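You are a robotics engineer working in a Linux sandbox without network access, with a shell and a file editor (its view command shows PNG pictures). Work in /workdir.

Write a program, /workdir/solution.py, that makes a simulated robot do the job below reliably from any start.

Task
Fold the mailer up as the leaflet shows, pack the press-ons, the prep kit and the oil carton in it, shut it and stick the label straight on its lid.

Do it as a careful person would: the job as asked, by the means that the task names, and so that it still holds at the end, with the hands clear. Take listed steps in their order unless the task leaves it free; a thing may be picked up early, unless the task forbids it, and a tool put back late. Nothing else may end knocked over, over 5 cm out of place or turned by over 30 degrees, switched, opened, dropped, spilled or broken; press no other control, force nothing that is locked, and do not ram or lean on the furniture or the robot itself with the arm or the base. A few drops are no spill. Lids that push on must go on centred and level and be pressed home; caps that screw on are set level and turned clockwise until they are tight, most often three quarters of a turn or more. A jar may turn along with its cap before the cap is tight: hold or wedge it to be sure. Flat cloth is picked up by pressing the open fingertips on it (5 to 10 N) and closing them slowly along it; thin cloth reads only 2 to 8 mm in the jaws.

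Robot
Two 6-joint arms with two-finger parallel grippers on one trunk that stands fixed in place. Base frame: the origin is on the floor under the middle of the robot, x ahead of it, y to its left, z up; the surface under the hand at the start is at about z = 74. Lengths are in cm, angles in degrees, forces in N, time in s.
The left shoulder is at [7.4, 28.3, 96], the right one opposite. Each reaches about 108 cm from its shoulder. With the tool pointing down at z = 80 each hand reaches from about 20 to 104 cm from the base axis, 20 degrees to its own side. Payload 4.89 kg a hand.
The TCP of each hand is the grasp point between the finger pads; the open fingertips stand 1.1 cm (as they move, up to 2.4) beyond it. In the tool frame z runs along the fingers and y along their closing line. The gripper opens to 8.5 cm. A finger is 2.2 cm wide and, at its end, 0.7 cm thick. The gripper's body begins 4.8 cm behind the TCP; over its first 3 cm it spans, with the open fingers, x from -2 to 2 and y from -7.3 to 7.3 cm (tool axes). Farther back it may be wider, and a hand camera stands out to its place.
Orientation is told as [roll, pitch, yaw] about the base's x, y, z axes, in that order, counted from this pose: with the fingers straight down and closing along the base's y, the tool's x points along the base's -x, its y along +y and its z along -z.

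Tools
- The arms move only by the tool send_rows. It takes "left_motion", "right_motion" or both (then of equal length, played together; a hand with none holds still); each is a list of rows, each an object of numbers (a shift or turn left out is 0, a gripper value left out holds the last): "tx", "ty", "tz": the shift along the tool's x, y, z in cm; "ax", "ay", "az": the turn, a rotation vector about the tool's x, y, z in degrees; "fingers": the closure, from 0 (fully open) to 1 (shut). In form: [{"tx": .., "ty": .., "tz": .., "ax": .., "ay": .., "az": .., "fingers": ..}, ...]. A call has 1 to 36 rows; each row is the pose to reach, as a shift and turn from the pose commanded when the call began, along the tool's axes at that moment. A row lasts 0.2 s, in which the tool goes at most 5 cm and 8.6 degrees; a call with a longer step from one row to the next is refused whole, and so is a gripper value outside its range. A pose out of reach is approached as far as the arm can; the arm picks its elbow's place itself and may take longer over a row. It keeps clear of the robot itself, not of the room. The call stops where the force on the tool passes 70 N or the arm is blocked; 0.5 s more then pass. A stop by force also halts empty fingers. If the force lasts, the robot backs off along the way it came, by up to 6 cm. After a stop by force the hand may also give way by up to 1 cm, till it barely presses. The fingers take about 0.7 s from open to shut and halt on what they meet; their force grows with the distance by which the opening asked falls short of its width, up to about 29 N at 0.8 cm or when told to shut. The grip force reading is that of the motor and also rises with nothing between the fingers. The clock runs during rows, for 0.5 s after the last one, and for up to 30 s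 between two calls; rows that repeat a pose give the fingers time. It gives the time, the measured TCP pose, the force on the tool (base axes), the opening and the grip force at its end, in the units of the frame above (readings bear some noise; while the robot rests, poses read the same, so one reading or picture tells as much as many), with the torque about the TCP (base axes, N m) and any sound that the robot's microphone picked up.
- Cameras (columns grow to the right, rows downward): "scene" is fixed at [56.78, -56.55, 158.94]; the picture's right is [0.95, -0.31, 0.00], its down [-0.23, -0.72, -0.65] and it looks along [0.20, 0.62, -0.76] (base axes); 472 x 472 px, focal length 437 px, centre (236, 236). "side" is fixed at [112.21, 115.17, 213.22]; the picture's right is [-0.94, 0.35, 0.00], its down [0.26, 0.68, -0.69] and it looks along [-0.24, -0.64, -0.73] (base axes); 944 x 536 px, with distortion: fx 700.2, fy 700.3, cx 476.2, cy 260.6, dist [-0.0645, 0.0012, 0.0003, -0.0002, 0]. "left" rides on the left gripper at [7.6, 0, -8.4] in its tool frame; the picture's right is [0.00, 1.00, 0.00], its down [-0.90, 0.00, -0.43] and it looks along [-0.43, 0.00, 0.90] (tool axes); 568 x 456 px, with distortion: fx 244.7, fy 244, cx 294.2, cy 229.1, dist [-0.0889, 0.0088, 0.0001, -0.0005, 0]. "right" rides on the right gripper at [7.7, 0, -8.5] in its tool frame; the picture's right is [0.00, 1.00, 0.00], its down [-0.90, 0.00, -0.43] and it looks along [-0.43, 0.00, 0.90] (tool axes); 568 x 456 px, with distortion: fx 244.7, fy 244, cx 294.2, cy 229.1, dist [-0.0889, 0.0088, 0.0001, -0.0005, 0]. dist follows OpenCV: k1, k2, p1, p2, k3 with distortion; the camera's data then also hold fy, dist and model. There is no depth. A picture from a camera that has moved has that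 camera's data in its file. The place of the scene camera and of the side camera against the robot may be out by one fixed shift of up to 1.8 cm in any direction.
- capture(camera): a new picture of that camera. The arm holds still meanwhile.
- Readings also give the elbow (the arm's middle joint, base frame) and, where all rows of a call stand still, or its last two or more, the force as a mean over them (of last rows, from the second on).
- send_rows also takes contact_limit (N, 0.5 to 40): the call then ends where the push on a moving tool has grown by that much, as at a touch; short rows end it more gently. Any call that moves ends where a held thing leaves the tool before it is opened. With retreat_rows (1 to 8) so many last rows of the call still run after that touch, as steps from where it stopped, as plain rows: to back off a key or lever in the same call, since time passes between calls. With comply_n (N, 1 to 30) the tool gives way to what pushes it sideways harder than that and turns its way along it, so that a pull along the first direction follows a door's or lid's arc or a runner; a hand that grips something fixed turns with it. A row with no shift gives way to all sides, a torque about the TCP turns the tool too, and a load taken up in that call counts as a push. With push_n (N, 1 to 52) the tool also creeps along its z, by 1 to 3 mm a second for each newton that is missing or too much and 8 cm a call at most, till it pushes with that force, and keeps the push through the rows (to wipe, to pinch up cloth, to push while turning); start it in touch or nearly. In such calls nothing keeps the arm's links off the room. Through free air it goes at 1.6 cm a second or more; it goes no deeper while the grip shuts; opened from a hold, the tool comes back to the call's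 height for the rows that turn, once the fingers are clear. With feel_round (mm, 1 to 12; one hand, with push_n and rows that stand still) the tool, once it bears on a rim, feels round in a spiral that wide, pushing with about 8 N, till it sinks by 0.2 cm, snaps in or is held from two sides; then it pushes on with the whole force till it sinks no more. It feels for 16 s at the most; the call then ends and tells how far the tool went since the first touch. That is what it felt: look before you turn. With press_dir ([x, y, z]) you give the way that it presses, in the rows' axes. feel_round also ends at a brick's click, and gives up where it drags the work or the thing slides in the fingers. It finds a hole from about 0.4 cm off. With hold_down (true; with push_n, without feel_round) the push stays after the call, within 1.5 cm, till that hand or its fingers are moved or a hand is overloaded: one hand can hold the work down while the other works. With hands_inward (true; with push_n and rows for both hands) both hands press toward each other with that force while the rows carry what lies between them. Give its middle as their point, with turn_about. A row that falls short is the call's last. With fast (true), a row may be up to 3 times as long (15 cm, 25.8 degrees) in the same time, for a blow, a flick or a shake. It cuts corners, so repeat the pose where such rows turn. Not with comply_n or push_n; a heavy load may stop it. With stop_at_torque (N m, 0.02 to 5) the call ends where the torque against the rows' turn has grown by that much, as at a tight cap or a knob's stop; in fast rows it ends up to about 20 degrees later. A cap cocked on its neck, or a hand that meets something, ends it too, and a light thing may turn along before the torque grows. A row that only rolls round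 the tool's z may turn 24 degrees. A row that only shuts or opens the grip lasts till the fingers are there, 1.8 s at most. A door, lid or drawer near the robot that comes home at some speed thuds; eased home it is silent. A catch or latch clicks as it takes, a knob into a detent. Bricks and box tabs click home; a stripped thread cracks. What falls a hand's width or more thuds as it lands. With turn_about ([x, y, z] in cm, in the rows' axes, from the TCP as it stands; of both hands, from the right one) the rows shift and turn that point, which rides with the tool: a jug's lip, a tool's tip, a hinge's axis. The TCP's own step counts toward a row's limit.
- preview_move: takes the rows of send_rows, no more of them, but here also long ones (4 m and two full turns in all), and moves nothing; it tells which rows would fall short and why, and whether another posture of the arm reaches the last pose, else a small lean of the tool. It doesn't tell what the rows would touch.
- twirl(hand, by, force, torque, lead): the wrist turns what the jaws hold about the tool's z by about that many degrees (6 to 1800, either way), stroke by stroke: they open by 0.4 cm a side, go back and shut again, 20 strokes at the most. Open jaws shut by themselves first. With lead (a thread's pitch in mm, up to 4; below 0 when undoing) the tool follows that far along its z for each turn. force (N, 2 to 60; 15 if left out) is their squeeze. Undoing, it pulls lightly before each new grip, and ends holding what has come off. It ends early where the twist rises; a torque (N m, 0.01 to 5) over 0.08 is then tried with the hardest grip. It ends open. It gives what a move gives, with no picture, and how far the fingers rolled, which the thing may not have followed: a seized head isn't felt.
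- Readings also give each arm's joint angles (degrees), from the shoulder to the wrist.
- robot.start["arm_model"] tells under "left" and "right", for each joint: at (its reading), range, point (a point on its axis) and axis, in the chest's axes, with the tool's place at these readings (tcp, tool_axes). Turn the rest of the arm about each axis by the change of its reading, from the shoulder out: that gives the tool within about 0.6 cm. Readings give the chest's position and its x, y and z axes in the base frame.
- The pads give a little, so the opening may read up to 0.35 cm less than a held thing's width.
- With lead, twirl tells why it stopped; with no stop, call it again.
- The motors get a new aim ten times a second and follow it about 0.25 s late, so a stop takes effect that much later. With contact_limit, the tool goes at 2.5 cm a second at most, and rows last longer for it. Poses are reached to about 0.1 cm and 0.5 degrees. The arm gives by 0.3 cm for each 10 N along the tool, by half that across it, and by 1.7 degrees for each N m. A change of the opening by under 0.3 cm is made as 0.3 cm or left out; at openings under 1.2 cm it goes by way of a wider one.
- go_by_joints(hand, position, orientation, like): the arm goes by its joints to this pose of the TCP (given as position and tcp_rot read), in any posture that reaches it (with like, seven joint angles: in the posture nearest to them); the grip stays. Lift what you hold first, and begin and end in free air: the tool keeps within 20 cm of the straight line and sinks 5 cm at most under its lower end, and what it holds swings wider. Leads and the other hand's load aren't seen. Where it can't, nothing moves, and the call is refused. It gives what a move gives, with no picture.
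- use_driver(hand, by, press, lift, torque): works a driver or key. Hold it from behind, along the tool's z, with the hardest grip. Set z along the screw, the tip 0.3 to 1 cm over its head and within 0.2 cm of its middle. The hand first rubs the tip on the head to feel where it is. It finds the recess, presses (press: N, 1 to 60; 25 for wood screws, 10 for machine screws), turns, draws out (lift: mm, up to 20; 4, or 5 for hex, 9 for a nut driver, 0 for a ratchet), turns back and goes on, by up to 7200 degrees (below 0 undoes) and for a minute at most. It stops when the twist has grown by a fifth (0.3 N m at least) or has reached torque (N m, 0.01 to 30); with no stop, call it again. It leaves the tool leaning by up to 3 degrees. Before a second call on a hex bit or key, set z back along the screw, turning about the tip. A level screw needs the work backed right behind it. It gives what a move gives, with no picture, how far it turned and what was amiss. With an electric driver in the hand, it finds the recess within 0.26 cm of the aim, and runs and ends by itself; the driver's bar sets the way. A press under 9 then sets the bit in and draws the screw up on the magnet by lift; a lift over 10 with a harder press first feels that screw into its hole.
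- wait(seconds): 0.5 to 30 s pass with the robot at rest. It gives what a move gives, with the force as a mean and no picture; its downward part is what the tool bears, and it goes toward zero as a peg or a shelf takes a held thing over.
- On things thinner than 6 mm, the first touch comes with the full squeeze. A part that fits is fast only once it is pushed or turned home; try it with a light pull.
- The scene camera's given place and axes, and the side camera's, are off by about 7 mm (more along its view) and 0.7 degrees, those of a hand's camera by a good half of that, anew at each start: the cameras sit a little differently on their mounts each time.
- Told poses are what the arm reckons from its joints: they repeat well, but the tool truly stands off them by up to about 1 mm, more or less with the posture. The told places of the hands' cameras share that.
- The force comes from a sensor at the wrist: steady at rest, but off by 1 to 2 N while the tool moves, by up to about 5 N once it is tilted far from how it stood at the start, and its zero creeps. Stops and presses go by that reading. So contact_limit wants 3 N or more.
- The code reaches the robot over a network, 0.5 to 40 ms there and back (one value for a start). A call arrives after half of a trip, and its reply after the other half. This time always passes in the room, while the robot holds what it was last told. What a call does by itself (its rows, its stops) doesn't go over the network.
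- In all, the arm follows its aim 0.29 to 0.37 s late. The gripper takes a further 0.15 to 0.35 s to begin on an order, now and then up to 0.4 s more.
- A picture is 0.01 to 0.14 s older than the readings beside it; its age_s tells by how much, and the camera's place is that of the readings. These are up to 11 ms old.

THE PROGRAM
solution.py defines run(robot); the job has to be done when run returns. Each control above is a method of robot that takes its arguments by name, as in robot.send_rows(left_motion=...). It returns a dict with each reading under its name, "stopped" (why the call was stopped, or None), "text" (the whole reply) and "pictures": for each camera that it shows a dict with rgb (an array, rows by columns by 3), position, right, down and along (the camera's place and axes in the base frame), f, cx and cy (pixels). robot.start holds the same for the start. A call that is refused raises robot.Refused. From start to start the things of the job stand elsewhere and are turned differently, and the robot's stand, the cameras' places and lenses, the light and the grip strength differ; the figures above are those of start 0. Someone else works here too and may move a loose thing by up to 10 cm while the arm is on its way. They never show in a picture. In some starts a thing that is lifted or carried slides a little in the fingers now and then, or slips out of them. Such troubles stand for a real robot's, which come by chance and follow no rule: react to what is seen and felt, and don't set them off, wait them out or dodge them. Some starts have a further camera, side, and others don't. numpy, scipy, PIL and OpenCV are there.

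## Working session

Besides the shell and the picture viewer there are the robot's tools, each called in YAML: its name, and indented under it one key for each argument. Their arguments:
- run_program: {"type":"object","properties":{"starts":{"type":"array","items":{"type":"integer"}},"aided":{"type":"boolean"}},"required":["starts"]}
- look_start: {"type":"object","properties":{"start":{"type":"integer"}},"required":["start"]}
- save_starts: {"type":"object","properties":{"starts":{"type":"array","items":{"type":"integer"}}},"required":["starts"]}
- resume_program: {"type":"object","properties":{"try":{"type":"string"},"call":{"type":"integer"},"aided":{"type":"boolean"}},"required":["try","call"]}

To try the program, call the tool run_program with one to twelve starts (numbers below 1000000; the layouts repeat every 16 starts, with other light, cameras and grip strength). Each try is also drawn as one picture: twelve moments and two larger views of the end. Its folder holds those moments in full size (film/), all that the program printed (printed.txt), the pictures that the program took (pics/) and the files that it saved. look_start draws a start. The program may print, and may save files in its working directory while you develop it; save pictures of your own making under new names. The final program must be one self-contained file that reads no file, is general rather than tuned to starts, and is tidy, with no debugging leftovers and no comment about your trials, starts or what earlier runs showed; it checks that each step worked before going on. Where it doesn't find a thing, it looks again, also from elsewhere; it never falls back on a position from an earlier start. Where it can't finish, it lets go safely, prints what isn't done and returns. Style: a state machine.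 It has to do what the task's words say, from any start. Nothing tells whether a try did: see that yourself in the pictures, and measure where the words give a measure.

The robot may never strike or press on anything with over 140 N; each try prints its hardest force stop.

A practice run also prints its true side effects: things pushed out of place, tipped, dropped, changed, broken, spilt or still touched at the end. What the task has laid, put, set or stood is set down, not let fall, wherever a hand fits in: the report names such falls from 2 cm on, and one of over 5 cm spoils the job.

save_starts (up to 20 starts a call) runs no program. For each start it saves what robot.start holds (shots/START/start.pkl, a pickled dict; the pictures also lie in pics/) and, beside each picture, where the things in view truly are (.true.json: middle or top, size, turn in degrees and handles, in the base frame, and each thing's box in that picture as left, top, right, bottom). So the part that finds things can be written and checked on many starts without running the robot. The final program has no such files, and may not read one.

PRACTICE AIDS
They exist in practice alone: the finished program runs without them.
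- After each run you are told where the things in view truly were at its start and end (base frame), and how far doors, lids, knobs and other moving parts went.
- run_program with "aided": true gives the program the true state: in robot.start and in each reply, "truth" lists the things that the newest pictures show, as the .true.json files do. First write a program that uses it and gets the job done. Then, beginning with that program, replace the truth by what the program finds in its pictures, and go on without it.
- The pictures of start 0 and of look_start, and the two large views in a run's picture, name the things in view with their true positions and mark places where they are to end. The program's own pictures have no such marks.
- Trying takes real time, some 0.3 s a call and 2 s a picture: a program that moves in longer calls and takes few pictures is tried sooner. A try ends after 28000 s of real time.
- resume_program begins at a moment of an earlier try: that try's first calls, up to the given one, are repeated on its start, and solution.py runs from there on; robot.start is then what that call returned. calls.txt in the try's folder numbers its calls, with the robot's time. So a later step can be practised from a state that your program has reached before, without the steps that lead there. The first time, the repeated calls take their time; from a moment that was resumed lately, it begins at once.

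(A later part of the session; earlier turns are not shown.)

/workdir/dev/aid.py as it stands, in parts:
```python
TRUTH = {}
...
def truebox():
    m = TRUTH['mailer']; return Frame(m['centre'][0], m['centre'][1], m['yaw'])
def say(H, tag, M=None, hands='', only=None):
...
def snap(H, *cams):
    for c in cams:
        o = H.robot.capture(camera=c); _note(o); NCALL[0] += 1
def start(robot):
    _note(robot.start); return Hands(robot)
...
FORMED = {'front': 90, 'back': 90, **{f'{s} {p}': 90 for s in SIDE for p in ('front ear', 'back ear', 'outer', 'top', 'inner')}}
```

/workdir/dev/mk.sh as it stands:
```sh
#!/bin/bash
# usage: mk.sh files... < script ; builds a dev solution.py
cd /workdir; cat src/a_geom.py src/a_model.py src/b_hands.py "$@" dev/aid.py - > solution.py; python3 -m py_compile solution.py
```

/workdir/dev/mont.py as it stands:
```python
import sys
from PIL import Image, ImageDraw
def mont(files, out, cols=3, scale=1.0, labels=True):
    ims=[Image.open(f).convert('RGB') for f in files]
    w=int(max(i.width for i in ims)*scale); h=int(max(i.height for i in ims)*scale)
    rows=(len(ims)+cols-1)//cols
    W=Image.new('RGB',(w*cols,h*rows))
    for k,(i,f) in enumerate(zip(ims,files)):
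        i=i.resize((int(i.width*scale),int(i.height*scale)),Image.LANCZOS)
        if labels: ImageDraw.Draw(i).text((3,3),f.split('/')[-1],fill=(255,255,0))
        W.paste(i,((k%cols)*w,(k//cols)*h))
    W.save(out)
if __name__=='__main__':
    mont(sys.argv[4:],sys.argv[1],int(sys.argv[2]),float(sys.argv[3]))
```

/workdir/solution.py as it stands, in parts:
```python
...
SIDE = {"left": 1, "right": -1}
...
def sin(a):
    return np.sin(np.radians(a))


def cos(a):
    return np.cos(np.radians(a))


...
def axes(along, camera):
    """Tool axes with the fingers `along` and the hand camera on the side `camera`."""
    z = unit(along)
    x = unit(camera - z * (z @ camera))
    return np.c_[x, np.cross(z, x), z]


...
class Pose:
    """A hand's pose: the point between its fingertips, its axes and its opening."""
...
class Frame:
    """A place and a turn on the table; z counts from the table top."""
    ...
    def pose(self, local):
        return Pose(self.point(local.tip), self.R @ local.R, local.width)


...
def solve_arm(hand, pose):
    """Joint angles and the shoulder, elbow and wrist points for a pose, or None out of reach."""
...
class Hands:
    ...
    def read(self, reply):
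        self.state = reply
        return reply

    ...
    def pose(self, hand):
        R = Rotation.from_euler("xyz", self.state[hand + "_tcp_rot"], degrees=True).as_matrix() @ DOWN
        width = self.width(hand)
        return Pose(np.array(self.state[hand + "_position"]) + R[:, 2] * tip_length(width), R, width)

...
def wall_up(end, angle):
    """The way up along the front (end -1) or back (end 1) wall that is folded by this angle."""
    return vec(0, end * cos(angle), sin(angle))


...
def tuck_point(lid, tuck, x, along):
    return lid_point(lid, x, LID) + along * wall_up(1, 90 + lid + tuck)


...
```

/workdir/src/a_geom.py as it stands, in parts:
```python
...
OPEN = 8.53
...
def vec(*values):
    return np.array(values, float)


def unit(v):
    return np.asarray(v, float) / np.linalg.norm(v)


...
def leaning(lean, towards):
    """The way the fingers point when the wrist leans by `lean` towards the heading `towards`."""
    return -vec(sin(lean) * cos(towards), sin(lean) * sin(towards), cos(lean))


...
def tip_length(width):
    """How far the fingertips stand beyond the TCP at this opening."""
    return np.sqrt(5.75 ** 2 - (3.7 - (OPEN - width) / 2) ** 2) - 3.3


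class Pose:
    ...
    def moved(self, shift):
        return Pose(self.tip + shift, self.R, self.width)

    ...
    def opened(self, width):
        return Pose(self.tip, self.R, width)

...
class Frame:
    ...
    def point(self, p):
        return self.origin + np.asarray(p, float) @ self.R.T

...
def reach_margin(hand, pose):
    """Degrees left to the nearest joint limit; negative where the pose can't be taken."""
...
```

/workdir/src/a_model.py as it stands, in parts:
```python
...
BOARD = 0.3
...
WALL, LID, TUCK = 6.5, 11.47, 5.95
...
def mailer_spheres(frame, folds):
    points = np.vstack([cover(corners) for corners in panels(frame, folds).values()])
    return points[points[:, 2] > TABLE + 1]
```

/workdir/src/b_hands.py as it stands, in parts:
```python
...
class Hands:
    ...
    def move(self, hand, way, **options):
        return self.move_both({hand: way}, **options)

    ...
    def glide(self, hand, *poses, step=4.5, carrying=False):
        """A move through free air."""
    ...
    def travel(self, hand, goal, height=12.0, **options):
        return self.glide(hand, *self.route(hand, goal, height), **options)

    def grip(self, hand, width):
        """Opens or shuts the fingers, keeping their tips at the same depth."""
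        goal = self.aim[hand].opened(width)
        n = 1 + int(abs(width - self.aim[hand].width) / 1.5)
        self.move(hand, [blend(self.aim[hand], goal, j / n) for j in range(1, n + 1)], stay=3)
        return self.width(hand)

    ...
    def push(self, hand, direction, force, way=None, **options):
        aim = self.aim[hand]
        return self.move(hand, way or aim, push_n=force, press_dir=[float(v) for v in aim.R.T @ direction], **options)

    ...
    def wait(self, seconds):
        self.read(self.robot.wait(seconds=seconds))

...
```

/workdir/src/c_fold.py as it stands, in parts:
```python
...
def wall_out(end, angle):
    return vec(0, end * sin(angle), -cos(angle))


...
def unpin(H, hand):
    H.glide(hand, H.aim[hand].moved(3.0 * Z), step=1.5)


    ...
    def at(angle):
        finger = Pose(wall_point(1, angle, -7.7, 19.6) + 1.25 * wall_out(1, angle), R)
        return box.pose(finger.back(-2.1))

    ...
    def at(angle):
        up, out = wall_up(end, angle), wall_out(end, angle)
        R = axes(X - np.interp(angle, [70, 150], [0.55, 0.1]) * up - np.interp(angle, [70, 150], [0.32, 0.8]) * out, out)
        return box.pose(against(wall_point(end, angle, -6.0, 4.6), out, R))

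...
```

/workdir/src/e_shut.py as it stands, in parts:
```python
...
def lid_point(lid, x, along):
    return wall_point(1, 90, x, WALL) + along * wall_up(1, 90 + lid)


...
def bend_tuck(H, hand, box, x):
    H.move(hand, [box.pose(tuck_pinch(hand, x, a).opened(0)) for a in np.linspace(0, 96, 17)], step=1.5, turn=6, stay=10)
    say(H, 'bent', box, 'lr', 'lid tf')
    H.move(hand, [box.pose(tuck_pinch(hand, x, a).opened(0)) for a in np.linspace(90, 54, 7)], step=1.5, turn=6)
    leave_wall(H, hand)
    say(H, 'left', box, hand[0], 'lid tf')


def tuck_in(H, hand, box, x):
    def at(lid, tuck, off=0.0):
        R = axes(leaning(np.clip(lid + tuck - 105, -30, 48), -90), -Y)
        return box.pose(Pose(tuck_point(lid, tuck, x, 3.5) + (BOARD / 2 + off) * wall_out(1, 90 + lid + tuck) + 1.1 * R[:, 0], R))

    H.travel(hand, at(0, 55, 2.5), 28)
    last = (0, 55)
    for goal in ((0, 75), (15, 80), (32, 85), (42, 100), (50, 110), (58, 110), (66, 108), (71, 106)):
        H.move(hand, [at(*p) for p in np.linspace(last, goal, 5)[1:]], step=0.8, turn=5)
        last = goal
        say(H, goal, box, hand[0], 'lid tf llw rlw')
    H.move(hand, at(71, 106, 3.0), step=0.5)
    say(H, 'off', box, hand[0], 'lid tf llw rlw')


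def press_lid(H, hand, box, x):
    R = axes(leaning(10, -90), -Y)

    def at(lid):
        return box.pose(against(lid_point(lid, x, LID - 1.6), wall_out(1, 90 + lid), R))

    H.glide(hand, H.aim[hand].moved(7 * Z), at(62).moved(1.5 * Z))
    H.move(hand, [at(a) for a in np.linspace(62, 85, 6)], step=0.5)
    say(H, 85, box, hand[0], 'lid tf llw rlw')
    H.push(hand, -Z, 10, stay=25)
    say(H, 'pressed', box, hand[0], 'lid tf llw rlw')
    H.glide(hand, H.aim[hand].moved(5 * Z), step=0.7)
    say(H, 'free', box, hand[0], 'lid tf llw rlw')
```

resume_program:
  try: "030_start6"
  call: 147
  aided: true

```text
start 6: the program ran to its end; ended at 503 s after 47 calls; force stops 0; side effects: order box flap is still touched; picture: runs/031_start6/film.png
truly, at the start (base frame, cm): mailer middle [60.0, -4.8, 74.1], turned -90.0 degrees; press-ons middle [89.5, 20.9, 74.8], turned -73.0 degrees; mailer inside top [60.4, -4.8, 74.3], turned -90.0 degrees; prep kit middle [70.0, 26.8, 74.8], turned -135.0 degrees; oil carton middle [57.3, 30.6, 74.9], turned 19.0 degrees; label middle [70.9, -39.2, 81.5], turned -85.0 degrees; mailer right back ear middle [69.1, -16.4, 74.1], turned to 0.0 degrees (shut 90.0, open 0.0); label feeder middle [73.7, -39.0, 77.7], turned -85.0 degrees; mailer right inner wall middle [60.0, -24.5, 74.1], turned to 0.0 degrees (shut 90.0, open 0.0); mailer right wall top middle [60.0, -21.0, 74.1], turned to 0.0 degrees (shut 90.0, open 0.0); mailer right outer wall middle [60.0, -17.4, 74.1], turned to -0.0 degrees (shut 90.0, open 0.0); mailer right lid wing middle [78.2, -15.4, 74.1], turned to 0.0 degrees (shut 90.0, open 0.0); mailer left inner wall middle [60.0, 14.9, 74.1], turned to 0.0 degrees (shut 90.0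, open 0.0); mailer back wall middle [69.2, -4.8, 74.1], turned to -0.0 degrees (shut 90.0, open 0.0); mailer right front ear middle [51.0, -16.4, 74.1], turned to -0.0 degrees (shut 90.0, open 0.0); mailer left wall top middle [60.0, 11.4, 74.1], turned to 0.0 degrees (shut 90.0, open 0.0)
truly, at the end (base frame, cm): mailer middle [62.3, -5.6, 74.1], turned -99.0 degrees; press-ons middle [62.3, -3.1, 75.1], turned -8.0 degrees; mailer inside top [62.7, -5.7, 74.3], turned -99.0 degrees; prep kit middle [61.7, -9.2, 75.1], turned 171.0 degrees; oil carton middle [60.1, -5.7, 76.9], turned -99.0 degrees; label middle [70.9, -39.2, 81.5], turned -85.0 degrees; mailer right lid wing middle [62.0, -13.8, 84.3], turned to 91.1 degrees (shut 90.0, open 0.0); mailer tuck flap middle [59.5, -5.2, 89.9], turned to 68.4 degrees (shut 90.0, open 0.0); mailer right wall top middle [60.9, -14.5, 80.6], turned to 93.1 degrees (shut 90.0, open 0.0); mailer right outer wall middle [60.9, -14.9, 77.4], turned to 89.6 degrees (shut 90.0, open 0.0); mailer right inner wall middle [61.0, -14.2, 77.4], turned to 86.3 degrees (shut 90.0, open 0.0); mailer front wall middle [56.5, -4.7, 77.4], turned to 90.4 degrees (shut 90.0, open 0.0); mailer lid middle [65.3, -6.1, 85.5], turned to 32.5 degrees (shut 90.0, open 0.0); mailer left lid wing middle [64.5, 2.3, 84.3], turned to 89.7 degrees (shut 90.0, open 0.0); mailer left wall top middle [63.7, 3.3, 80.6], turned to 90.5 degrees (shut 90.0, open 0.0); mailer left inner wall middle [63.7, 2.9, 77.4], turned to 88.9 degrees (shut 90.0, open 0.0)
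truly, parts that move: mailer right back ear turns from 90 (shut) to 0 (open) degrees: 0 at the start, 0 to 90 on the way, 89.5 at the end; mailer right inner wall turns from 90 (shut) to 0 (open) degrees: 0 at the start, 0 to 86.3 on the way, 86.3 at the end; mailer right wall top turns from 90 (shut) to 0 (open) degrees: 0 at the start, 0 to 93.6 on the way, 93.1 at the end; mailer right outer wall turns from 90 (shut) to 0 (open) degrees: -0 at the start, -0 to 90.4 on the way, 89.6 at the end; mailer right lid wing turns from 90 (shut) to 0 (open) degrees: 0 at the start, 0 to 156.1 on the way, 91.1 at the end; mailer left inner wall turns from 90 (shut) to 0 (open) degrees: 0 at the start, 0 to 88.9 on the way, 88.9 at the end; mailer back wall turns from 90 (shut) to 0 (open) degrees: -0 at the start, -0 to 91.2 on the way, 90.9 at the end; mailer right front ear turns from 90 (shut) to 0 (open) degrees: -0 at the start, -0 to 89.5 on the way, 89.5 at the end
0 liw=88 llw=154 low=90 lwt=91 rwt=94
[ear done] c10 t=404 L[-17.27,2.74,18.36] F[-1.9,-1.4,-1.8] w0.00 | [59.7, -5.5, 74.2] -92 t0 | bw=90 liw=88 llw=90 low=90 lwt=91 rbe=90 rwt=94
[pinched] c16 t=420 L[0.95,5.83,21.08] F[-1.3,-0.0,-0.8] w0.28 | [59.7, -5.5, 74.2] -92 t0 | lid=1 tf=-0
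[ear158] c20 t=434 R[5.15,3.23,13.78] F[0.4,-3.5,1.8] w0.00 | [59.6, -5.5, 74.2] -92 t0 | bw=90 fw=90 llw=90 rbe=90 riw=86 rlw=156 row=90 rwt=94
[ear done] c22 t=438 R[17.3,2.84,18.34] F[-0.9,-3.1,1.4] w0.00 | [59.7, -5.6, 74.2] -92 t0 | bw=90 llw=90 lwt=91 rbe=90 riw=86 rlw=91 row=90 rwt=94
[held] c26 t=444 R[8.9,-1.03,7.07] F[-0.5,-7.1,18.2] w0.00 | [59.7, -5.5, 74.2] -92 t0 | lid=0 llw=90 rlw=91 tf=-0
   STOP in row 19 (left hand): the arm was blocked (forearm on
[bent] c27 t=448 L[0.84,2.8,18.07] F[-3.5,-1.0,-2.5] w0.28 R[9.04,-0.84,7.05] F[0.0,-4.1,5.4] w0.00 | [60.0, -5.4, 74.2] -92 t0 | lid=2 tf=91
[left] c30 t=455 L[-2.4,-0.5,22.75] F[-2.5,-0.3,-2.6] w2.48 | [60.1, -5.5, 74.1] -92 t0 | lid=2 tf=46
[(0, 75)] c32 t=463 L[0.93,1.64,19.81] F[0.2,-0.7,3.3] w0.00 | [60.1, -5.5, 74.1] -92 t0 | lid=4 llw=90 rlw=91 tf=64
[(15, 80)] c33 t=465 L[0.9,-1.67,17.89] F[0.2,0.8,1.8] w0.00 | [60.1, -5.5, 74.1] -92 t0 | lid=18 llw=90 rlw=91 tf=68
[(32, 85)] c34 t=467 L[0.94,-4.48,14.83] F[-1.0,-1.2,2.3] w0.00 | [60.1, -5.5, 74.1] -92 t0 | lid=34 llw=90 rlw=91 tf=74
[(42, 100)] c35 t=470 L[0.94,-5.06,12.07] F[0.1,-1.9,2.1] w0.00 | [60.1, -5.5, 74.1] -93 t0 | lid=44 llw=90 rlw=91 tf=89
[(50, 110)] c36 t=471 L[0.84,-5.02,10.09] F[-1.6,-1.3,1.4] w0.00 | [60.8, -5.6, 74.1] -95 t0 | lid=52 llw=90 rlw=91 tf=91
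[(58, 110)] c37 t=472 L[0.9,-5.55,8.62] F[-1.5,-1.7,1.1] w0.00 | [60.8, -5.6, 74.1] -95 t0 | lid=60 llw=90 rlw=91 tf=90
[(66, 108)] c38 t=474 L[0.86,-5.91,7.14] F[-2.7,-1.8,0.8] w0.00 | [60.9, -5.6, 74.1] -95 t0 | lid=67 llw=90 rlw=91 tf=88
[(71, 106)] c39 t=475 L[0.86,-6.1,6.15] F[-2.2,-2.1,0.3] w0.00 | [60.9, -5.6, 74.1] -95 t0 | lid=72 llw=90 rlw=91 tf=85
[off] c40 t=477 L[0.88,-8.98,6.22] F[-0.5,1.0,-1.9] w0.00 | [60.9, -5.6, 74.1] -95 t0 | lid=38 llw=90 rlw=91 tf=51
[85] c42 t=483 L[0.0,-3.95,7.89] F[-1.9,-1.6,0.5] w0.00 | [61.8, -5.6, 74.2] -99 t0 | lid=37 llw=90 rlw=91 tf=93
[pressed] c43 t=489 L[-0.01,-3.88,6.49] F[-3.1,-2.7,9.7] w0.00 | [61.8, -5.6, 74.1] -99 t0 | lid=41 llw=90 rlw=91 tf=99
[free] c44 t=491 L[0.06,-3.95,10.95] F[0.0,-0.8,-0.2] w0.00 | [61.8, -5.6, 74.1] -99 t0 | lid=31 llw=90 rlw=91 tf=73
[end] c46 t=503 | [62.3, -5.6, 74.1] -99 t0 | lid=32 llw=90 rlw=91 tf=68
```

```bash
cd /workdir && grep -n -i "block" runs/031_start6/calls.txt | cut -c1-400; ls runs/031_start6/film; sed -i 's/\[8:62\]/[8:130]/' dev/aid.py; python3 - <<'E'
exec(open('/workdir/solution.py').read())
box = Frame(59.7,-5.5,-92)
for hand in SIDE:
  for cam in (1,-1):
    for lean in (20,35,50):
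      out=[]
      for a in (0,30,60,80,96):
        up = wall_up(1, 90 + a)
        p = box.pose(Pose(tuck_point(0, a, 1.0, 3.0), axes(-cos(lean) * up + SIDE[hand] * sin(lean) * X, cam*SIDE[hand] * X), 0))
        q = solve_arm(hand,p)
        out.append(np.round(q[0]).astype(int).tolist() if q else None)
      if hand=='left': print(hand,cam,lean,out[0],out[2],out[-1])
E
```

```text
00_308s.png
01_327s.png
02_347s.png
03_347s.png
04_367s.png
05_387s.png
06_408s.png
07_432s.png
08_455s.png
09_455s.png
10_479s.png
11_503s.png
left 1 20 [23, 34, 75, 116, 71, 112] [33, 36, 111, 209, 97, 105] [35, 61, 101, 258, 103, 87]
left 1 35 [18, 32, 84, 127, 57, 109] [25, 37, 114, 216, 75, 102] [26, 60, 105, 260, 79, 87]
left 1 50 [14, 33, 91, 137, 41, 108] [18, 41, 113, 220, 54, 100] [19, 59, 104, 258, 56, 88]
left -1 20 [23, 34, 75, 116, 71, -68] [33, 36, 111, 209, 97, -75] [35, 61, 101, 258, 103, -93]
left -1 35 [18, 32, 84, 127, 57, -71] [25, 37, 114, 216, 75, -78] [26, 60, 105, 260, 79, -93]
left -1 50 [14, 33, 91, 137, 41, -72] [18, 41, 113, 220, 54, -80] [19, 59, 104, 258, 56, -92]
```

View /workdir/runs/031_start6/film.png

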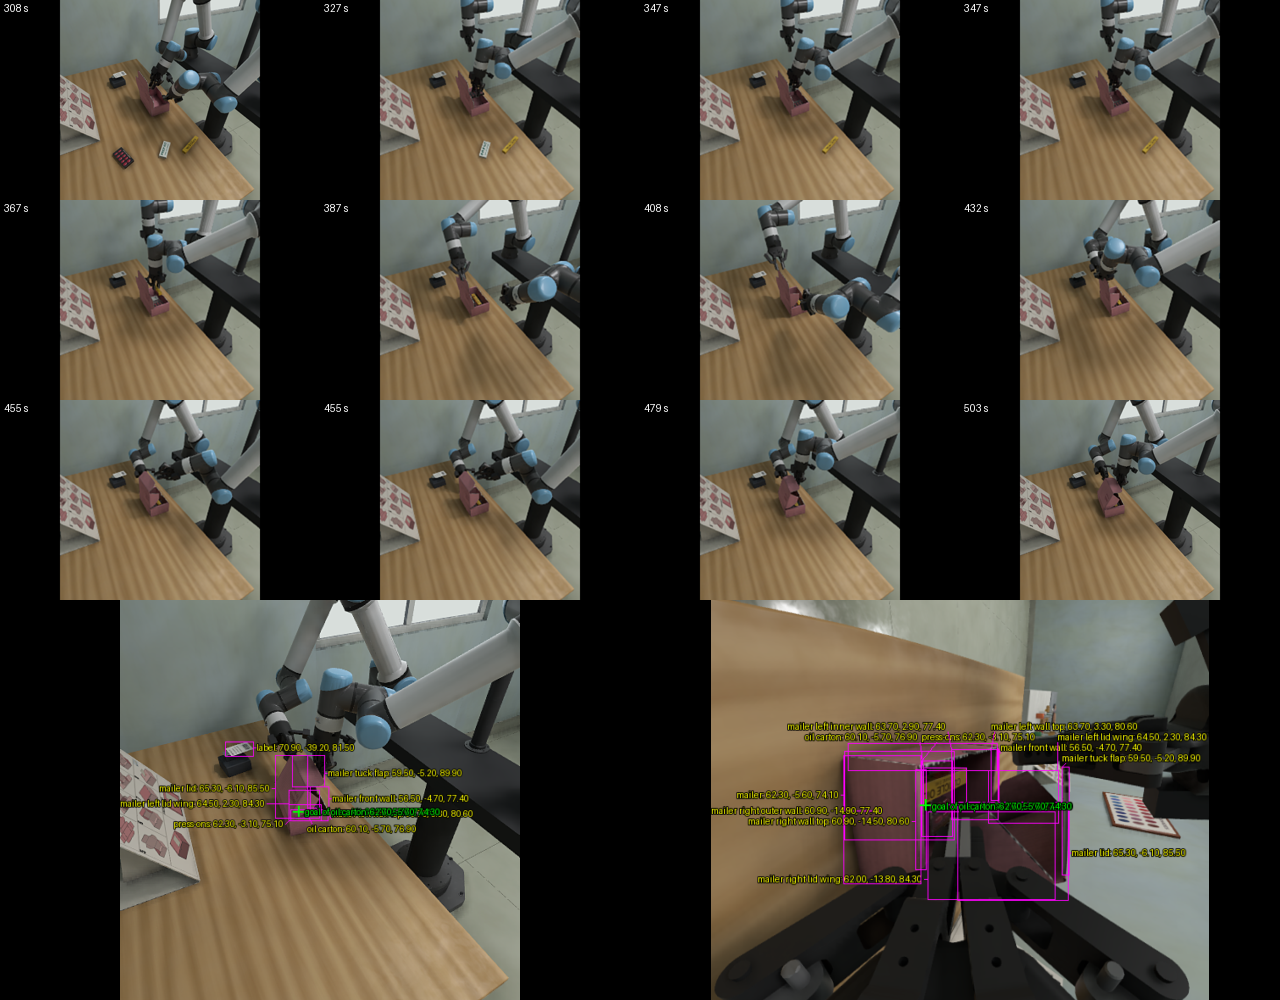

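```bash
cd /workdir && python3 - <<'E'
s = open('src/e_shut.py').read()
s = s.replace("np.linspace(0, 96, 17)", "np.linspace(0, 82, 15)").replace("np.linspace(90, 54, 7)", "np.linspace(76, 46, 6)")
s = s.replace("H.travel(hand, at(0, 55, 2.5), 28)\n    last = (0, 55)", "H.travel(hand, at(0, 46, 2.5), 28)\n    last = (0, 46)")
s = s.replace("((0, 75), (15, 80), (32, 85), (42, 100), (50, 110), (58, 110), (66, 108), (71, 106))", "((0, 70), (12, 82), (26, 92), (36, 108), (44, 120), (52, 121), (60, 119), (67, 116))")
s = s.replace("H.move(hand, at(71, 106, 3.0), step=0.5)", "H.move(hand, at(67, 116, 3.5), step=0.5)")
open('src/e_shut.py', 'w').write(s)
E
dev/mk.sh src/c_fold.py src/d_pack.py src/e_shut.py <<'E'
def run(robot):
    H = start(robot); folds = dict(FORMED); folds['left wing'] = folds['right wing'] = 90
    H.aim['left'] = H.aim['left'].opened(0)
    box = truebox(); H.obstacles['mailer'] = mailer_spheres(box, folds)
    bend_tuck(H, 'left', box, 1.0)
    folds['tuck'] = 46; H.obstacles['mailer'] = mailer_spheres(box, folds)
    tuck_in(H, 'left', box, 1.0)
    press_lid(H, 'left', box, 0.0)
    unpin(H, 'right'); H.wait(10); say(H, 'end', box, '', 'lid tf llw rlw')
    snap(H, 'left')
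E
```

```text
(no output)
```

resume_program:
  try: "031_start6"
  call: 173
  aided: true

```text
start 6: the program ran to its end; ended at 504 s after 21 calls; force stops 0; side effects: none; picture: runs/032_start6/film.png
truly, at the start (base frame, cm): mailer middle [60.0, -4.8, 74.1], turned -90.0 degrees; press-ons middle [89.5, 20.9, 74.8], turned -73.0 degrees; mailer inside top [60.4, -4.8, 74.3], turned -90.0 degrees; prep kit middle [70.0, 26.8, 74.8], turned -135.0 degrees; oil carton middle [57.3, 30.6, 74.9], turned 19.0 degrees; label middle [70.9, -39.2, 81.5], turned -85.0 degrees; mailer right back ear middle [69.1, -16.4, 74.1], turned to 0.0 degrees (shut 90.0, open 0.0); label feeder middle [73.7, -39.0, 77.7], turned -85.0 degrees; mailer right inner wall middle [60.0, -24.5, 74.1], turned to 0.0 degrees (shut 90.0, open 0.0); mailer right wall top middle [60.0, -21.0, 74.1], turned to 0.0 degrees (shut 90.0, open 0.0); mailer right outer wall middle [60.0, -17.4, 74.1], turned to -0.0 degrees (shut 90.0, open 0.0); mailer right lid wing middle [78.2, -15.4, 74.1], turned to 0.0 degrees (shut 90.0, open 0.0); mailer left inner wall middle [60.0, 14.9, 74.1], turned to 0.0 degrees (shut 90.0, open 0.0); mailer back wall middle [69.2, -4.8, 74.1], turned to -0.0 degrees (shut 90.0, open 0.0); mailer right front ear middle [51.0, -16.4, 74.1], turned to -0.0 degrees (shut 90.0, open 0.0); mailer left wall top middle [60.0, 11.4, 74.1], turned to 0.0 degrees (shut 90.0, open 0.0)
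truly, at the end (base frame, cm): mailer middle [59.8, -5.3, 74.1], turned -92.0 degrees; press-ons middle [59.8, -2.8, 75.1], turned -2.0 degrees; mailer inside top [60.2, -5.3, 74.3], turned -92.0 degrees; prep kit middle [59.7, -8.8, 75.1], turned 178.0 degrees; oil carton middle [57.9, -5.7, 76.9], turned -93.0 degrees; label middle [70.9, -39.2, 81.5], turned -85.0 degrees; mailer right wall top middle [59.5, -14.3, 80.6], turned to 93.3 degrees (shut 90.0, open 0.0); mailer right lid wing middle [61.3, -13.5, 85.3], turned to 91.2 degrees (shut 90.0, open 0.0); mailer front wall middle [54.0, -5.0, 77.4], turned to 90.3 degrees (shut 90.0, open 0.0); mailer right outer wall middle [59.5, -14.6, 77.4], turned to 89.6 degrees (shut 90.0, open 0.0); mailer right inner wall middle [59.5, -13.9, 77.4], turned to 86.0 degrees (shut 90.0, open 0.0); mailer tuck flap middle [59.1, -5.2, 91.7], turned to 65.9 degrees (shut 90.0, open 0.0); mailer lid middle [63.9, -5.4, 86.1], turned to 20.2 degrees (shut 90.0, open 0.0); mailer left lid wing middle [61.9, 2.9, 85.3], turned to 89.8 degrees (shut 90.0, open 0.0); mailer left wall top middle [60.2, 3.7, 80.6], turned to 90.7 degrees (shut 90.0, open 0.0); mailer left inner wall middle [60.2, 3.4, 77.4], turned to 88.7 degrees (shut 90.0, open 0.0)
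truly, parts that move: mailer right back ear turns from 90 (shut) to 0 (open) degrees: 0 at the start, 0 to 90 on the way, 89.5 at the end; mailer right inner wall turns from 90 (shut) to 0 (open) degrees: 0 at the start, 0 to 86 on the way, 86 at the end; mailer right wall top turns from 90 (shut) to 0 (open) degrees: 0 at the start, 0 to 93.5 on the way, 93.3 at the end; mailer right outer wall turns from 90 (shut) to 0 (open) degrees: -0 at the start, -0 to 90.4 on the way, 89.6 at the end; mailer right lid wing turns from 90 (shut) to 0 (open) degrees: 0 at the start, 0 to 156.1 on the way, 91.2 at the end; mailer left inner wall turns from 90 (shut) to 0 (open) degrees: 0 at the start, 0 to 88.7 on the way, 88.7 at the end; mailer back wall turns from 90 (shut) to 0 (open) degrees: -0 at the start, -0 to 91.2 on the way, 90.5 at the end; mailer right front ear turns from 90 (shut) to 0 (open) degrees: -0 at the start, -0 to -0 on the way, -0 at the end
[bent] c1 t=450 L[0.93,2.84,18.59] F[-4.7,-1.0,0.7] w0.28 R[9.11,-0.88,6.94] F[0.0,-3.6,19.2] w0.00 | [59.8, -5.5, 74.2] -92 t0 | lid=2 tf=81
[left] c4 t=456 L[-2.47,0.18,23.63] F[-1.8,0.1,-1.7] w2.52 | [59.8, -5.5, 74.1] -92 t0 | lid=2 tf=43
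[(0, 70)] c6 t=464 L[0.99,1.67,20.04] F[-0.2,-0.1,2.4] w0.00 | [59.8, -5.4, 74.1] -92 t0 | lid=5 llw=90 rlw=91 tf=55
[(12, 82)] c7 t=466 L[0.99,-1.09,18.1] F[1.2,-0.4,3.5] w0.00 | [59.8, -5.4, 74.1] -92 t0 | lid=16 llw=90 rlw=91 tf=68
[(26, 92)] c8 t=468 L[0.97,-3.49,15.37] F[0.1,-1.4,3.4] w0.00 | [59.8, -5.4, 74.1] -92 t0 | lid=30 llw=90 rlw=91 tf=80
[(36, 108)] c9 t=471 L[0.95,-4.13,12.76] F[-0.1,-2.4,3.6] w0.00 | [59.8, -5.4, 74.1] -92 t0 | lid=39 llw=90 rlw=91 tf=100
[(44, 120)] c10 t=472 L[0.91,-4.14,10.98] F[-0.7,-2.7,2.2] w0.00 | [59.8, -5.4, 74.1] -92 t0 | lid=46 llw=90 rlw=91 tf=115
[(52, 121)] c11 t=474 L[0.9,-4.58,9.51] F[-1.7,-1.5,1.0] w0.00 | [59.8, -5.4, 74.1] -92 t0 | lid=45 llw=90 rlw=91 tf=115
[(60, 119)] c12 t=475 L[0.99,-5.07,8.08] F[-0.9,0.8,-0.9] w0.00 | [59.8, -5.4, 74.1] -92 t0 | lid=21 llw=90 rlw=91 tf=63
[(67, 116)] c13 t=476 L[1.03,-5.48,7.0] F[-0.8,-0.6,2.8] w0.00 | [59.8, -5.4, 74.1] -92 t0 | lid=21 llw=90 rlw=91 tf=63
[off] c14 t=478 L[0.94,-8.91,6.64] F[-0.8,1.1,-1.4] w0.00 | [59.8, -5.4, 74.1] -92 t0 | lid=21 rlw=91 tf=63
[85] c16 t=484 L[-0.01,-3.9,7.84] F[-0.0,0.2,-0.4] w0.00 | [59.8, -5.4, 74.1] -92 t0 | lid=17 llw=90 rlw=91 tf=63
[pressed] c17 t=490 L[0.0,-3.94,2.93] F[-0.0,-4.5,7.3] w0.00 | [59.8, -5.4, 74.1] -92 t0 | lid=29 rlw=91 tf=122
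[free] c18 t=492 L[-0.0,-3.88,7.6] F[-0.1,0.2,-0.7] w0.00 | [59.8, -5.4, 74.1] -92 t0 | lid=20 llw=90 rlw=91 tf=66
[end] c20 t=504 | [59.8, -5.3, 74.1] -92 t0 | lid=20 llw=90 rlw=91 tf=66
```

```bash
cd /workdir && python3 - <<'E'
s = open('src/e_shut.py').read()
i = s.index("def tuck_in")
s = s[:i] + '''def tuck_in(H, hand, box, x):
    def at(lid, tuck, off=0.0):
        upper = lid_point(lid, x, LID - 3.3) + BOARD / 2 * wall_out(1, 90 + lid)
        lower = tuck_point(lid, tuck, x, 3.3) + (BOARD / 2 + off) * wall_out(1, 90 + lid + tuck)
        lean = max(lid + tuck / 2 - 90, -30)
        width = np.linalg.norm(upper - lower)
        return box.pose(Pose(lower + width / 2 * vec(0, cos(lean), sin(lean)), axes(leaning(lean, -90), -SIDE[hand] * X), width))

    def pressing(lid):
        lean, width = np.interp(lid, [68, 90], [33, 10]), np.interp(lid, [68, 76], [4.4, 6.5])
        upper = lid_point(lid, x, LID - np.interp(lid, [68, 90], [3.3, 2.0])) + BOARD / 2 * wall_out(1, 90 + lid)
        return box.pose(Pose(upper - width / 2 * vec(0, cos(lean), sin(lean)), axes(leaning(lean, -90), -SIDE[hand] * X), width))

    H.travel(hand, at(0, 46, 2.5), 28)
    last = (0, 46)
    for goal in ((0, 70), (12, 82), (26, 92), (36, 108), (46, 119), (56, 119), (62, 116), (68, 110)):
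        H.move(hand, [at(*p) for p in np.linspace(last, goal, 5)[1:]], step=0.6, turn=5)
        last = goal
        say(H, goal, box, hand[0], 'lid tf llw rlw')
    for a in ((70, 73, 76), (80, 84, 87)):
        H.move(hand, [pressing(v) for v in a], step=0.4, turn=4)
        say(H, a, box, hand[0], 'lid tf llw rlw')
    H.push(hand, -Z, 10, stay=25)
    say(H, 'pressed', box, hand[0], 'lid tf llw rlw')
    H.glide(hand, H.aim[hand].moved(5 * Z), step=0.7)
    say(H, 'free', box, hand[0], 'lid tf llw rlw')
'''
open('src/e_shut.py', 'w').write(s)
E
dev/mk.sh src/c_fold.py src/d_pack.py src/e_shut.py <<'E'
def run(robot):
    H = start(robot); folds = dict(FORMED); folds['left wing'] = folds['right wing'] = 90
    box = truebox()
    folds['tuck'] = 46; H.obstacles['mailer'] = mailer_spheres(box, folds)
    tuck_in(H, 'left', box, 1.0)
    unpin(H, 'right'); H.wait(10); say(H, 'end', box, '', 'lid tf llw rlw')
    snap(H, 'left')
E
```

```text
(no output)
```

resume_program:
  try: "032_start6"
  call: 177
  aided: true

```text
start 6: the program ran to its end; ended at 503 s after 16 calls; force stops 0; side effects: none; picture: runs/033_start6/film.png
truly, at the start (base frame, cm): mailer middle [60.0, -4.8, 74.1], turned -90.0 degrees; press-ons middle [89.5, 20.9, 74.8], turned -73.0 degrees; mailer inside top [60.4, -4.8, 74.3], turned -90.0 degrees; prep kit middle [70.0, 26.8, 74.8], turned -135.0 degrees; oil carton middle [57.3, 30.6, 74.9], turned 19.0 degrees; label middle [70.9, -39.2, 81.5], turned -85.0 degrees; mailer right back ear middle [69.1, -16.4, 74.1], turned to 0.0 degrees (shut 90.0, open 0.0); label feeder middle [73.7, -39.0, 77.7], turned -85.0 degrees; mailer right inner wall middle [60.0, -24.5, 74.1], turned to 0.0 degrees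 (shut 90.0, open 0.0); mailer right wall top middle [60.0, -21.0, 74.1], turned to 0.0 degrees (shut 90.0, open 0.0); mailer right outer wall middle [60.0, -17.4, 74.1], turned to -0.0 degrees (shut 90.0, open 0.0); mailer right lid wing middle [78.2, -15.4, 74.1], turned to 0.0 degrees (shut 90.0, open 0.0); mailer left inner wall middle [60.0, 14.9, 74.1], turned to 0.0 degrees (shut 90.0, open 0.0); mailer back wall middle [69.2, -4.8, 74.1], turned to -0.0 degrees (shut 90.0, open 0.0); mailer right front ear middle [51.0, -16.4, 74.1], turned to -0.0 degrees (shut 90.0, open 0.0); mailer left wall top middle [60.0, 11.4, 74.1], turned to 0.0 degrees (shut 90.0, open 0.0)
truly, at the end (base frame, cm): mailer middle [59.8, -5.3, 74.1], turned -92.0 degrees; press-ons middle [59.8, -2.8, 75.1], turned -2.0 degrees; prep kit middle [59.7, -8.8, 75.1], turned 178.0 degrees; oil carton middle [57.8, -5.7, 76.9], turned -93.0 degrees; label middle [70.9, -39.2, 81.5], turned -85.0 degrees; mailer right wall top middle [59.5, -14.3, 80.6], turned to 93.3 degrees (shut 90.0, open 0.0); mailer right lid wing middle [59.6, -13.4, 78.0], turned to 91.2 degrees (shut 90.0, open 0.0); mailer right outer wall middle [59.5, -14.6, 77.4], turned to 89.6 degrees (shut 90.0, open 0.0); mailer right inner wall middle [59.5, -13.9, 77.4], turned to 86.0 degrees (shut 90.0, open 0.0); mailer front wall middle [53.9, -5.0, 77.4], turned to 89.2 degrees (shut 90.0, open 0.0); mailer tuck flap middle [54.2, -5.0, 77.3], turned to 88.4 degrees (shut 90.0, open 0.0); mailer lid middle [59.9, -5.3, 80.4], turned to 91.2 degrees (shut 90.0, open 0.0); mailer left wall top middle [60.2, 3.8, 80.6], turned to 90.7 degrees (shut 90.0, open 0.0); mailer left front ear middle [56.9, 3.9, 77.3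], turned to 89.5 degrees (shut 90.0, open 0.0); mailer left lid wing middle [60.2, 2.9, 78.0], turned to 89.8 degrees (shut 90.0, open 0.0); mailer left inner wall middle [60.2, 3.4, 77.4], turned to 88.7 degrees (shut 90.0, open 0.0)
truly, parts that move: mailer right back ear turns from 90 (shut) to 0 (open) degrees: 0 at the start, 0 to 0 on the way, 0 at the end; mailer right inner wall turns from 90 (shut) to 0 (open) degrees: 0 at the start, 0 to 86 on the way, 86 at the end; mailer right wall top turns from 90 (shut) to 0 (open) degrees: 0 at the start, 0 to 93.5 on the way, 93.3 at the end; mailer right outer wall turns from 90 (shut) to 0 (open) degrees: -0 at the start, -0 to 90.4 on the way, 89.6 at the end; mailer right lid wing turns from 90 (shut) to 0 (open) degrees: 0 at the start, 0 to 91.3 on the way, 91.2 at the end; mailer left inner wall turns from 90 (shut) to 0 (open) degrees: 0 at the start, 0 to 88.7 on the way, 88.7 at the end; mailer back wall turns from 90 (shut) to 0 (open) degrees: -0 at the start, -0 to 91.2 on the way, 91.1 at the end; mailer right front ear turns from 90 (shut) to 0 (open) degrees: -0 at the start, -0 to -0 on the way, -0 at the end
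[(0, 70)] c2 t=467 L[0.96,5.21,18.02] F[0.6,-0.1,2.3] w5.60 | [59.8, -5.4, 74.1] -92 t0 | lid=6 llw=90 rlw=91 tf=49
[(12, 82)] c3 t=470 L[0.93,2.43,16.59] F[0.4,-1.4,4.8] w5.15 | [59.8, -5.4, 74.1] -92 t0 | lid=16 llw=90 rlw=91 tf=66
[(26, 92)] c4 t=472 L[0.98,0.07,14.98] F[0.7,-2.4,5.3] w4.95 | [59.8, -5.4, 74.1] -92 t0 | lid=30 llw=90 rlw=91 tf=77
[(36, 108)] c5 t=473 L[0.97,-0.96,13.55] F[-0.5,-3.6,5.3] w4.20 | [59.8, -5.4, 74.1] -92 t0 | lid=40 llw=90 rlw=91 tf=101
[(46, 119)] c6 t=475 L[1.01,-1.76,12.1] F[0.3,-4.6,4.3] w3.65 | [59.8, -5.4, 74.1] -92 t0 | lid=51 llw=90 rlw=91 tf=114
[(56, 119)] c7 t=477 L[1.02,-2.54,10.64] F[1.2,-1.5,1.6] w3.65 | [59.9, -5.4, 74.1] -92 t0 | lid=56 llw=90 rlw=91 tf=112
[(62, 116)] c8 t=478 L[0.99,-2.97,9.81] F[-0.4,-1.5,1.9] w3.67 | [59.9, -5.4, 74.1] -92 t0 | lid=61 llw=90 rlw=91 tf=111
[(68, 110)] c9 t=480 L[0.95,-3.4,8.84] F[-0.9,-1.6,1.4] w4.12 | [59.9, -5.4, 74.1] -92 t0 | lid=67 llw=90 rlw=91 tf=105
[(70, 73, 76)] c10 t=482 L[0.91,-5.37,7.6] F[-0.1,2.2,1.5] w6.53 | [59.9, -5.4, 74.1] -92 t0 | lid=73 llw=90 rlw=91 tf=102
[(80, 84, 87)] c11 t=483 L[0.96,-6.54,6.63] F[-0.3,1.5,1.0] w6.53 | [59.9, -5.4, 74.1] -92 t0 | lid=85 llw=90 rlw=91 tf=94
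[pressed] c12 t=489 L[0.98,-6.46,5.5] F[-0.7,-0.1,9.6] w6.65 | [59.8, -5.4, 74.1] -92 t0 | lid=91 llw=90 rlw=91 tf=88
[free] c13 t=492 L[0.94,-6.49,9.89] F[-0.3,0.3,-0.6] w6.47 | [59.8, -5.4, 74.1] -92 t0 | lid=91 llw=90 rlw=91 tf=88
[end] c15 t=503 | [59.8, -5.3, 74.1] -92 t0 | lid=91 llw=90 rlw=91 tf=88
```

```bash
cd /workdir
ls runs/002_start0/pics | grep -E "018|020|023|010"; python3 dev/mont.py v/m.png 2 1.0 runs/002_start0/pics/018*.png runs/002_start0/pics/020*.png runs/002_start0/pics/023*.png runs/002_start0/pics/010*.png; python3 - <<'E'
import json
t=json.load(open('/workdir/shots/6/pics/000_scene.true.json'))
t=t['things'] if isinstance(t,dict) else t
for x in t:
    if 'label' in x['name'] or 'goal' in x['name'] or 'inside' in x['name']: print(x)
E
```

```text
010_left.json
010_left.png
018_right.json
018_right.png
020_right.json
020_right.png
023_right.json
023_right.png
{'name': 'mailer inside', 'top': [60.4, -4.8, 74.3], 'size': [14.2, 9.1], 'yaw': -90.0}
{'name': 'label', 'centre': [70.9, -39.2, 81.5], 'size': [6.0, 8.5, 0.0], 'yaw': -85.0, 'tilt': 0, 'foot_top_z': [81.4, 81.6], 'box': [124, 167, 157, 184]}
{'name': 'label feeder', 'centre': [73.7, -39.0, 77.7], 'size': [9.0, 9.5, 7.5], 'yaw': -85.0, 'tilt': 0, 'foot_top_z': [74.0, 81.5], 'box': [115, 178, 156, 210]}
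```

View /workdir/v/m.png

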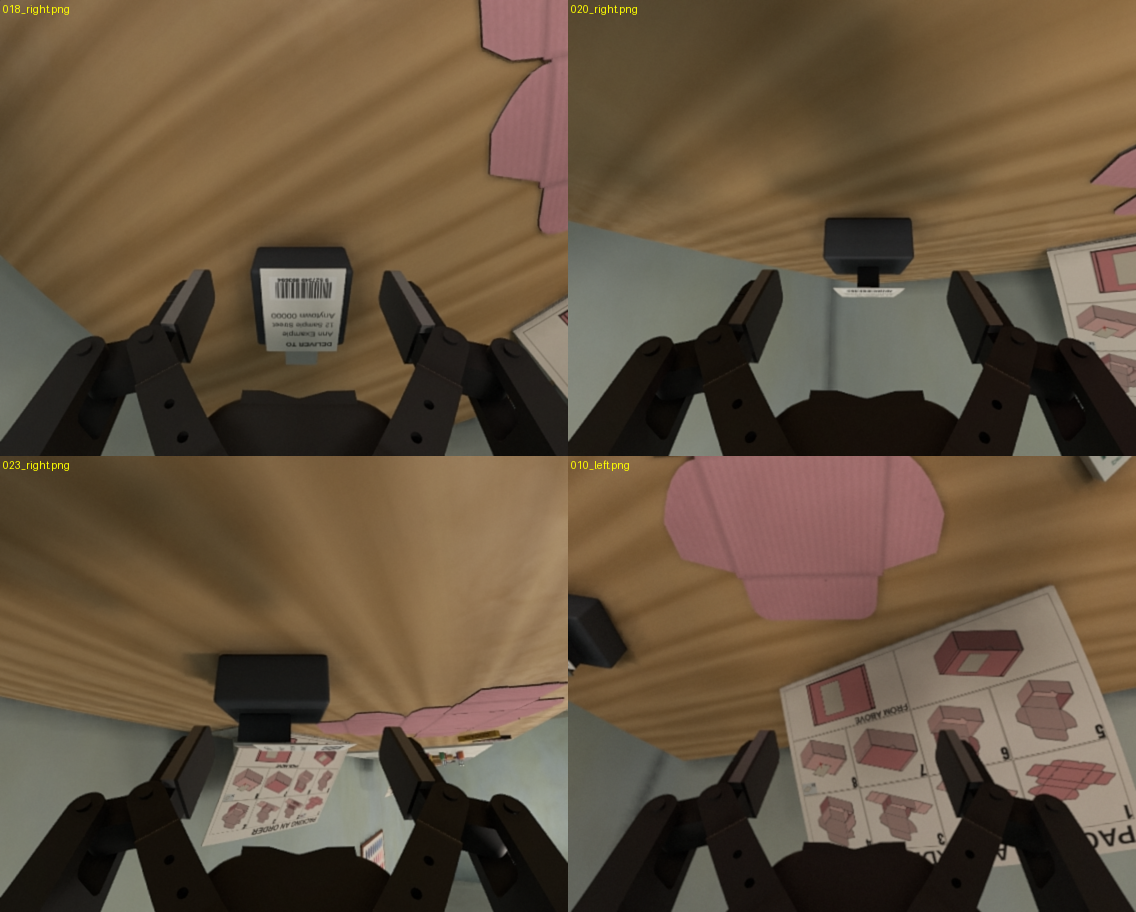

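```bash
cd /workdir && cat >> dev/aid.py <<'E'
def lookat(H, hand, target, eye):
    d = unit(vec(*target) - vec(*eye)); side = unit(np.cross(d, Z)) if abs(d[2]) < 0.99 else Y
    best = None
    for s in (1, -1):
        right = s * side; down = np.cross(d, right)
        R = np.c_[right, down, d] @ np.array([[0, 1, 0], [-0.9, 0, -0.43], [-0.43, 0, 0.9]])
        u, _, vt = np.linalg.svd(R); R = u @ vt
        tcp = vec(*eye) - R @ vec(7.6, 0, -8.4)
        p = Pose(tcp + R[:, 2] * tip_length(OPEN), R, OPEN)
        m = reach_margin(hand, p) + (p.tip[2] - eye[2])
        if best is None or m > best[0]: best = m, p
    H.travel(hand, best[1], 16)
def lab(t=''):
    x = TRUTH['label']; print('   label', t, x['centre'], x['yaw'], x['tilt'], x['size'], x['foot_top_z'], TRUTH['label feeder']['centre'])
SHUT = dict(FORMED, lid=90, tuck=90, **{'left wing': 90, 'right wing': 90})
E
dev/mk.sh src/c_fold.py src/d_pack.py src/e_shut.py <<'E'
def run(robot):
    H = start(robot); box = truebox(); H.obstacles['mailer'] = mailer_spheres(box, SHUT)
    t = TRUTH['label']; L = Frame(*t['centre'][:2], t['yaw'])
    H.travel('right', L.pose(Pose([0, -8, 14], axes(leaning(55, -90), X), 3.0)), 16)
    lookat(H, 'left', L.point([0, -3, 14]), L.point([-26, 0, 20]))
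    R = axes(leaning(55, -90), X)
    p = L.pose(Pose([0, -2.6, 7.5], R, 3.0))
    H.move('right', [L.pose(Pose([0, -8, 7.5], R, 3.0)), p], step=1.5); say(H, 'at', L, 'r', 'x'); snap(H, 'left'); lab()
    H.grip('right', 0); say(H, 'grip', L, 'r', 'x'); snap(H, 'left'); lab(); print(H.state['right_grasp_force'])
    for y, z in ((-2.4, 9), (-2, 11), (-2, 15)):
        H.move('right', L.pose(Pose([0, y, z], R, 0)), step=0.4); say(H, z, L, 'r', 'x'); snap(H, 'left'); lab()
    snap(H, 'right')
E
```

```text
(no output)
```

resume_program:
  try: "033_start6"
  call: 193
  aided: true

```text
start 6: the program ran to its end; ended at 522 s after 13 calls; force stops 0; side effects: order label is still touched; picture: runs/034_start6/film.png
truly, at the start (base frame, cm): mailer middle [60.0, -4.8, 74.1], turned -90.0 degrees; press-ons middle [89.5, 20.9, 74.8], turned -73.0 degrees; mailer inside top [60.4, -4.8, 74.3], turned -90.0 degrees; prep kit middle [70.0, 26.8, 74.8], turned -135.0 degrees; oil carton middle [57.3, 30.6, 74.9], turned 19.0 degrees; label middle [70.9, -39.2, 81.5], turned -85.0 degrees; mailer right back ear middle [69.1, -16.4, 74.1], turned to 0.0 degrees (shut 90.0, open 0.0); label feeder middle [73.7, -39.0, 77.7], turned -85.0 degrees; mailer right inner wall middle [60.0, -24.5, 74.1], turned to 0.0 degrees (shut 90.0, open 0.0); mailer right wall top middle [60.0, -21.0, 74.1], turned to 0.0 degrees (shut 90.0, open 0.0); mailer right outer wall middle [60.0, -17.4, 74.1], turned to -0.0 degrees (shut 90.0, open 0.0); mailer right lid wing middle [78.2, -15.4, 74.1], turned to 0.0 degrees (shut 90.0, open 0.0); mailer left inner wall middle [60.0, 14.9, 74.1], turned to 0.0 degrees (shut 90.0, open 0.0); mailer back wall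 middle [69.2, -4.8, 74.1], turned to -0.0 degrees (shut 90.0, open 0.0); mailer right front ear middle [51.0, -16.4, 74.1], turned to -0.0 degrees (shut 90.0, open 0.0); mailer left wall top middle [60.0, 11.4, 74.1], turned to 0.0 degrees (shut 90.0, open 0.0)
truly, at the end (base frame, cm): mailer middle [59.8, -5.3, 74.1], turned -92.0 degrees; press-ons middle [59.8, -2.8, 75.1], turned -2.0 degrees; prep kit middle [59.7, -8.8, 75.1], turned 178.0 degrees; oil carton middle [57.8, -5.7, 76.9], turned -93.0 degrees; label middle [70.8, -39.3, 87.3], turned -85.0 degrees; label feeder middle [73.7, -39.0, 77.7], turned -85.0 degrees; mailer right wall top middle [59.5, -14.3, 80.6], turned to 93.3 degrees (shut 90.0, open 0.0); mailer right outer wall middle [59.5, -14.6, 77.4], turned to 89.6 degrees (shut 90.0, open 0.0); mailer right lid wing middle [59.6, -13.4, 78.0], turned to 91.2 degrees (shut 90.0, open 0.0); mailer right inner wall middle [59.5, -13.9, 77.4], turned to 86.0 degrees (shut 90.0, open 0.0); mailer lid middle [59.9, -5.3, 80.4], turned to 91.2 degrees (shut 90.0, open 0.0); mailer back wall middle [65.7, -5.5, 77.4], turned to 91.1 degrees (shut 90.0, open 0.0); mailer tuck flap middle [54.2, -5.0, 77.3], turned to 88.4 degrees (shut 90.0, open 0.0); mailer front wall middle [53.9, -5.0, 77.4], turned to 89.2 degrees (shut 90.0, open 0.0); mailer left wall top middle [60.2, 3.8, 80.6], turned to 90.7 degrees (shut 90.0, open 0.0); mailer left outer wall middle [60.2, 4.1, 77.4], turned to 89.6 degrees (shut 90.0, open 0.0)
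truly, parts that move: mailer right back ear turns from 90 (shut) to 0 (open) degrees: 0 at the start, 0 to 0 on the way, 0 at the end; mailer right inner wall turns from 90 (shut) to 0 (open) degrees: 0 at the start, 0 to 86 on the way, 86 at the end; mailer right wall top turns from 90 (shut) to 0 (open) degrees: 0 at the start, 0 to 93.5 on the way, 93.3 at the end; mailer right outer wall turns from 90 (shut) to 0 (open) degrees: -0 at the start, -0 to 90.4 on the way, 89.6 at the end; mailer right lid wing turns from 90 (shut) to 0 (open) degrees: 0 at the start, 0 to 91.3 on the way, 91.2 at the end; mailer left inner wall turns from 90 (shut) to 0 (open) degrees: 0 at the start, 0 to 88.7 on the way, 88.7 at the end; mailer back wall turns from 90 (shut) to 0 (open) degrees: -0 at the start, -0 to 91.2 on the way, 91.1 at the end; mailer right front ear turns from 90 (shut) to 0 (open) degrees: -0 at the start, -0 to -0 on the way, -0 at the end
[at] c3 t=514 R[-0.07,-2.63,7.45] F[-2.6,-3.3,-0.3] w2.88 | [59.8, -5.3, 74.1] -92 t0 | 
   label  [70.9, -39.2, 81.5] -85.0 0 [6.0, 8.5, 0.0] [81.4, 81.6] [73.7, -39.0, 77.7]
[grip] c5 t=516 R[-0.08,-2.43,8.06] F[-2.3,0.0,12.0] w0.15 | [59.8, -5.3, 74.1] -92 t0 | 
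   label  [71.1, -39.2, 82.2] -85.0 0 [6.0, 8.5, 0.0] [81.5, 83.0] [73.7, -39.0, 77.7]
17.8
[9] c7 t=518 R[-0.06,-2.38,9.01] F[-0.7,-3.3,0.4] w0.05 | [59.8, -5.3, 74.1] -92 t0 | 
   label  [71.1, -39.2, 82.7] -85.0 16 [6.0, 8.5, 0.0] [81.5, 84.0] [73.7, -39.0, 77.7]
[11] c9 t=520 R[-0.06,-1.97,11.01] F[-2.5,-3.5,0.0] w0.05 | [59.8, -5.3, 74.1] -92 t0 | 
   label  [71.1, -39.2, 83.8] -85.0 32 [6.0, 8.5, 0.0] [81.5, 86.0] [73.7, -39.0, 77.7]
[15] c11 t=522 R[-0.04,-2.02,14.99] F[-2.1,-2.5,-0.3] w0.05 | [59.8, -5.3, 74.1] -92 t0 | 
   label  [70.8, -39.3, 87.3] -85.0 40 [6.0, 8.5, 0.0] [84.6, 90.0] [73.7, -39.0, 77.7]
```

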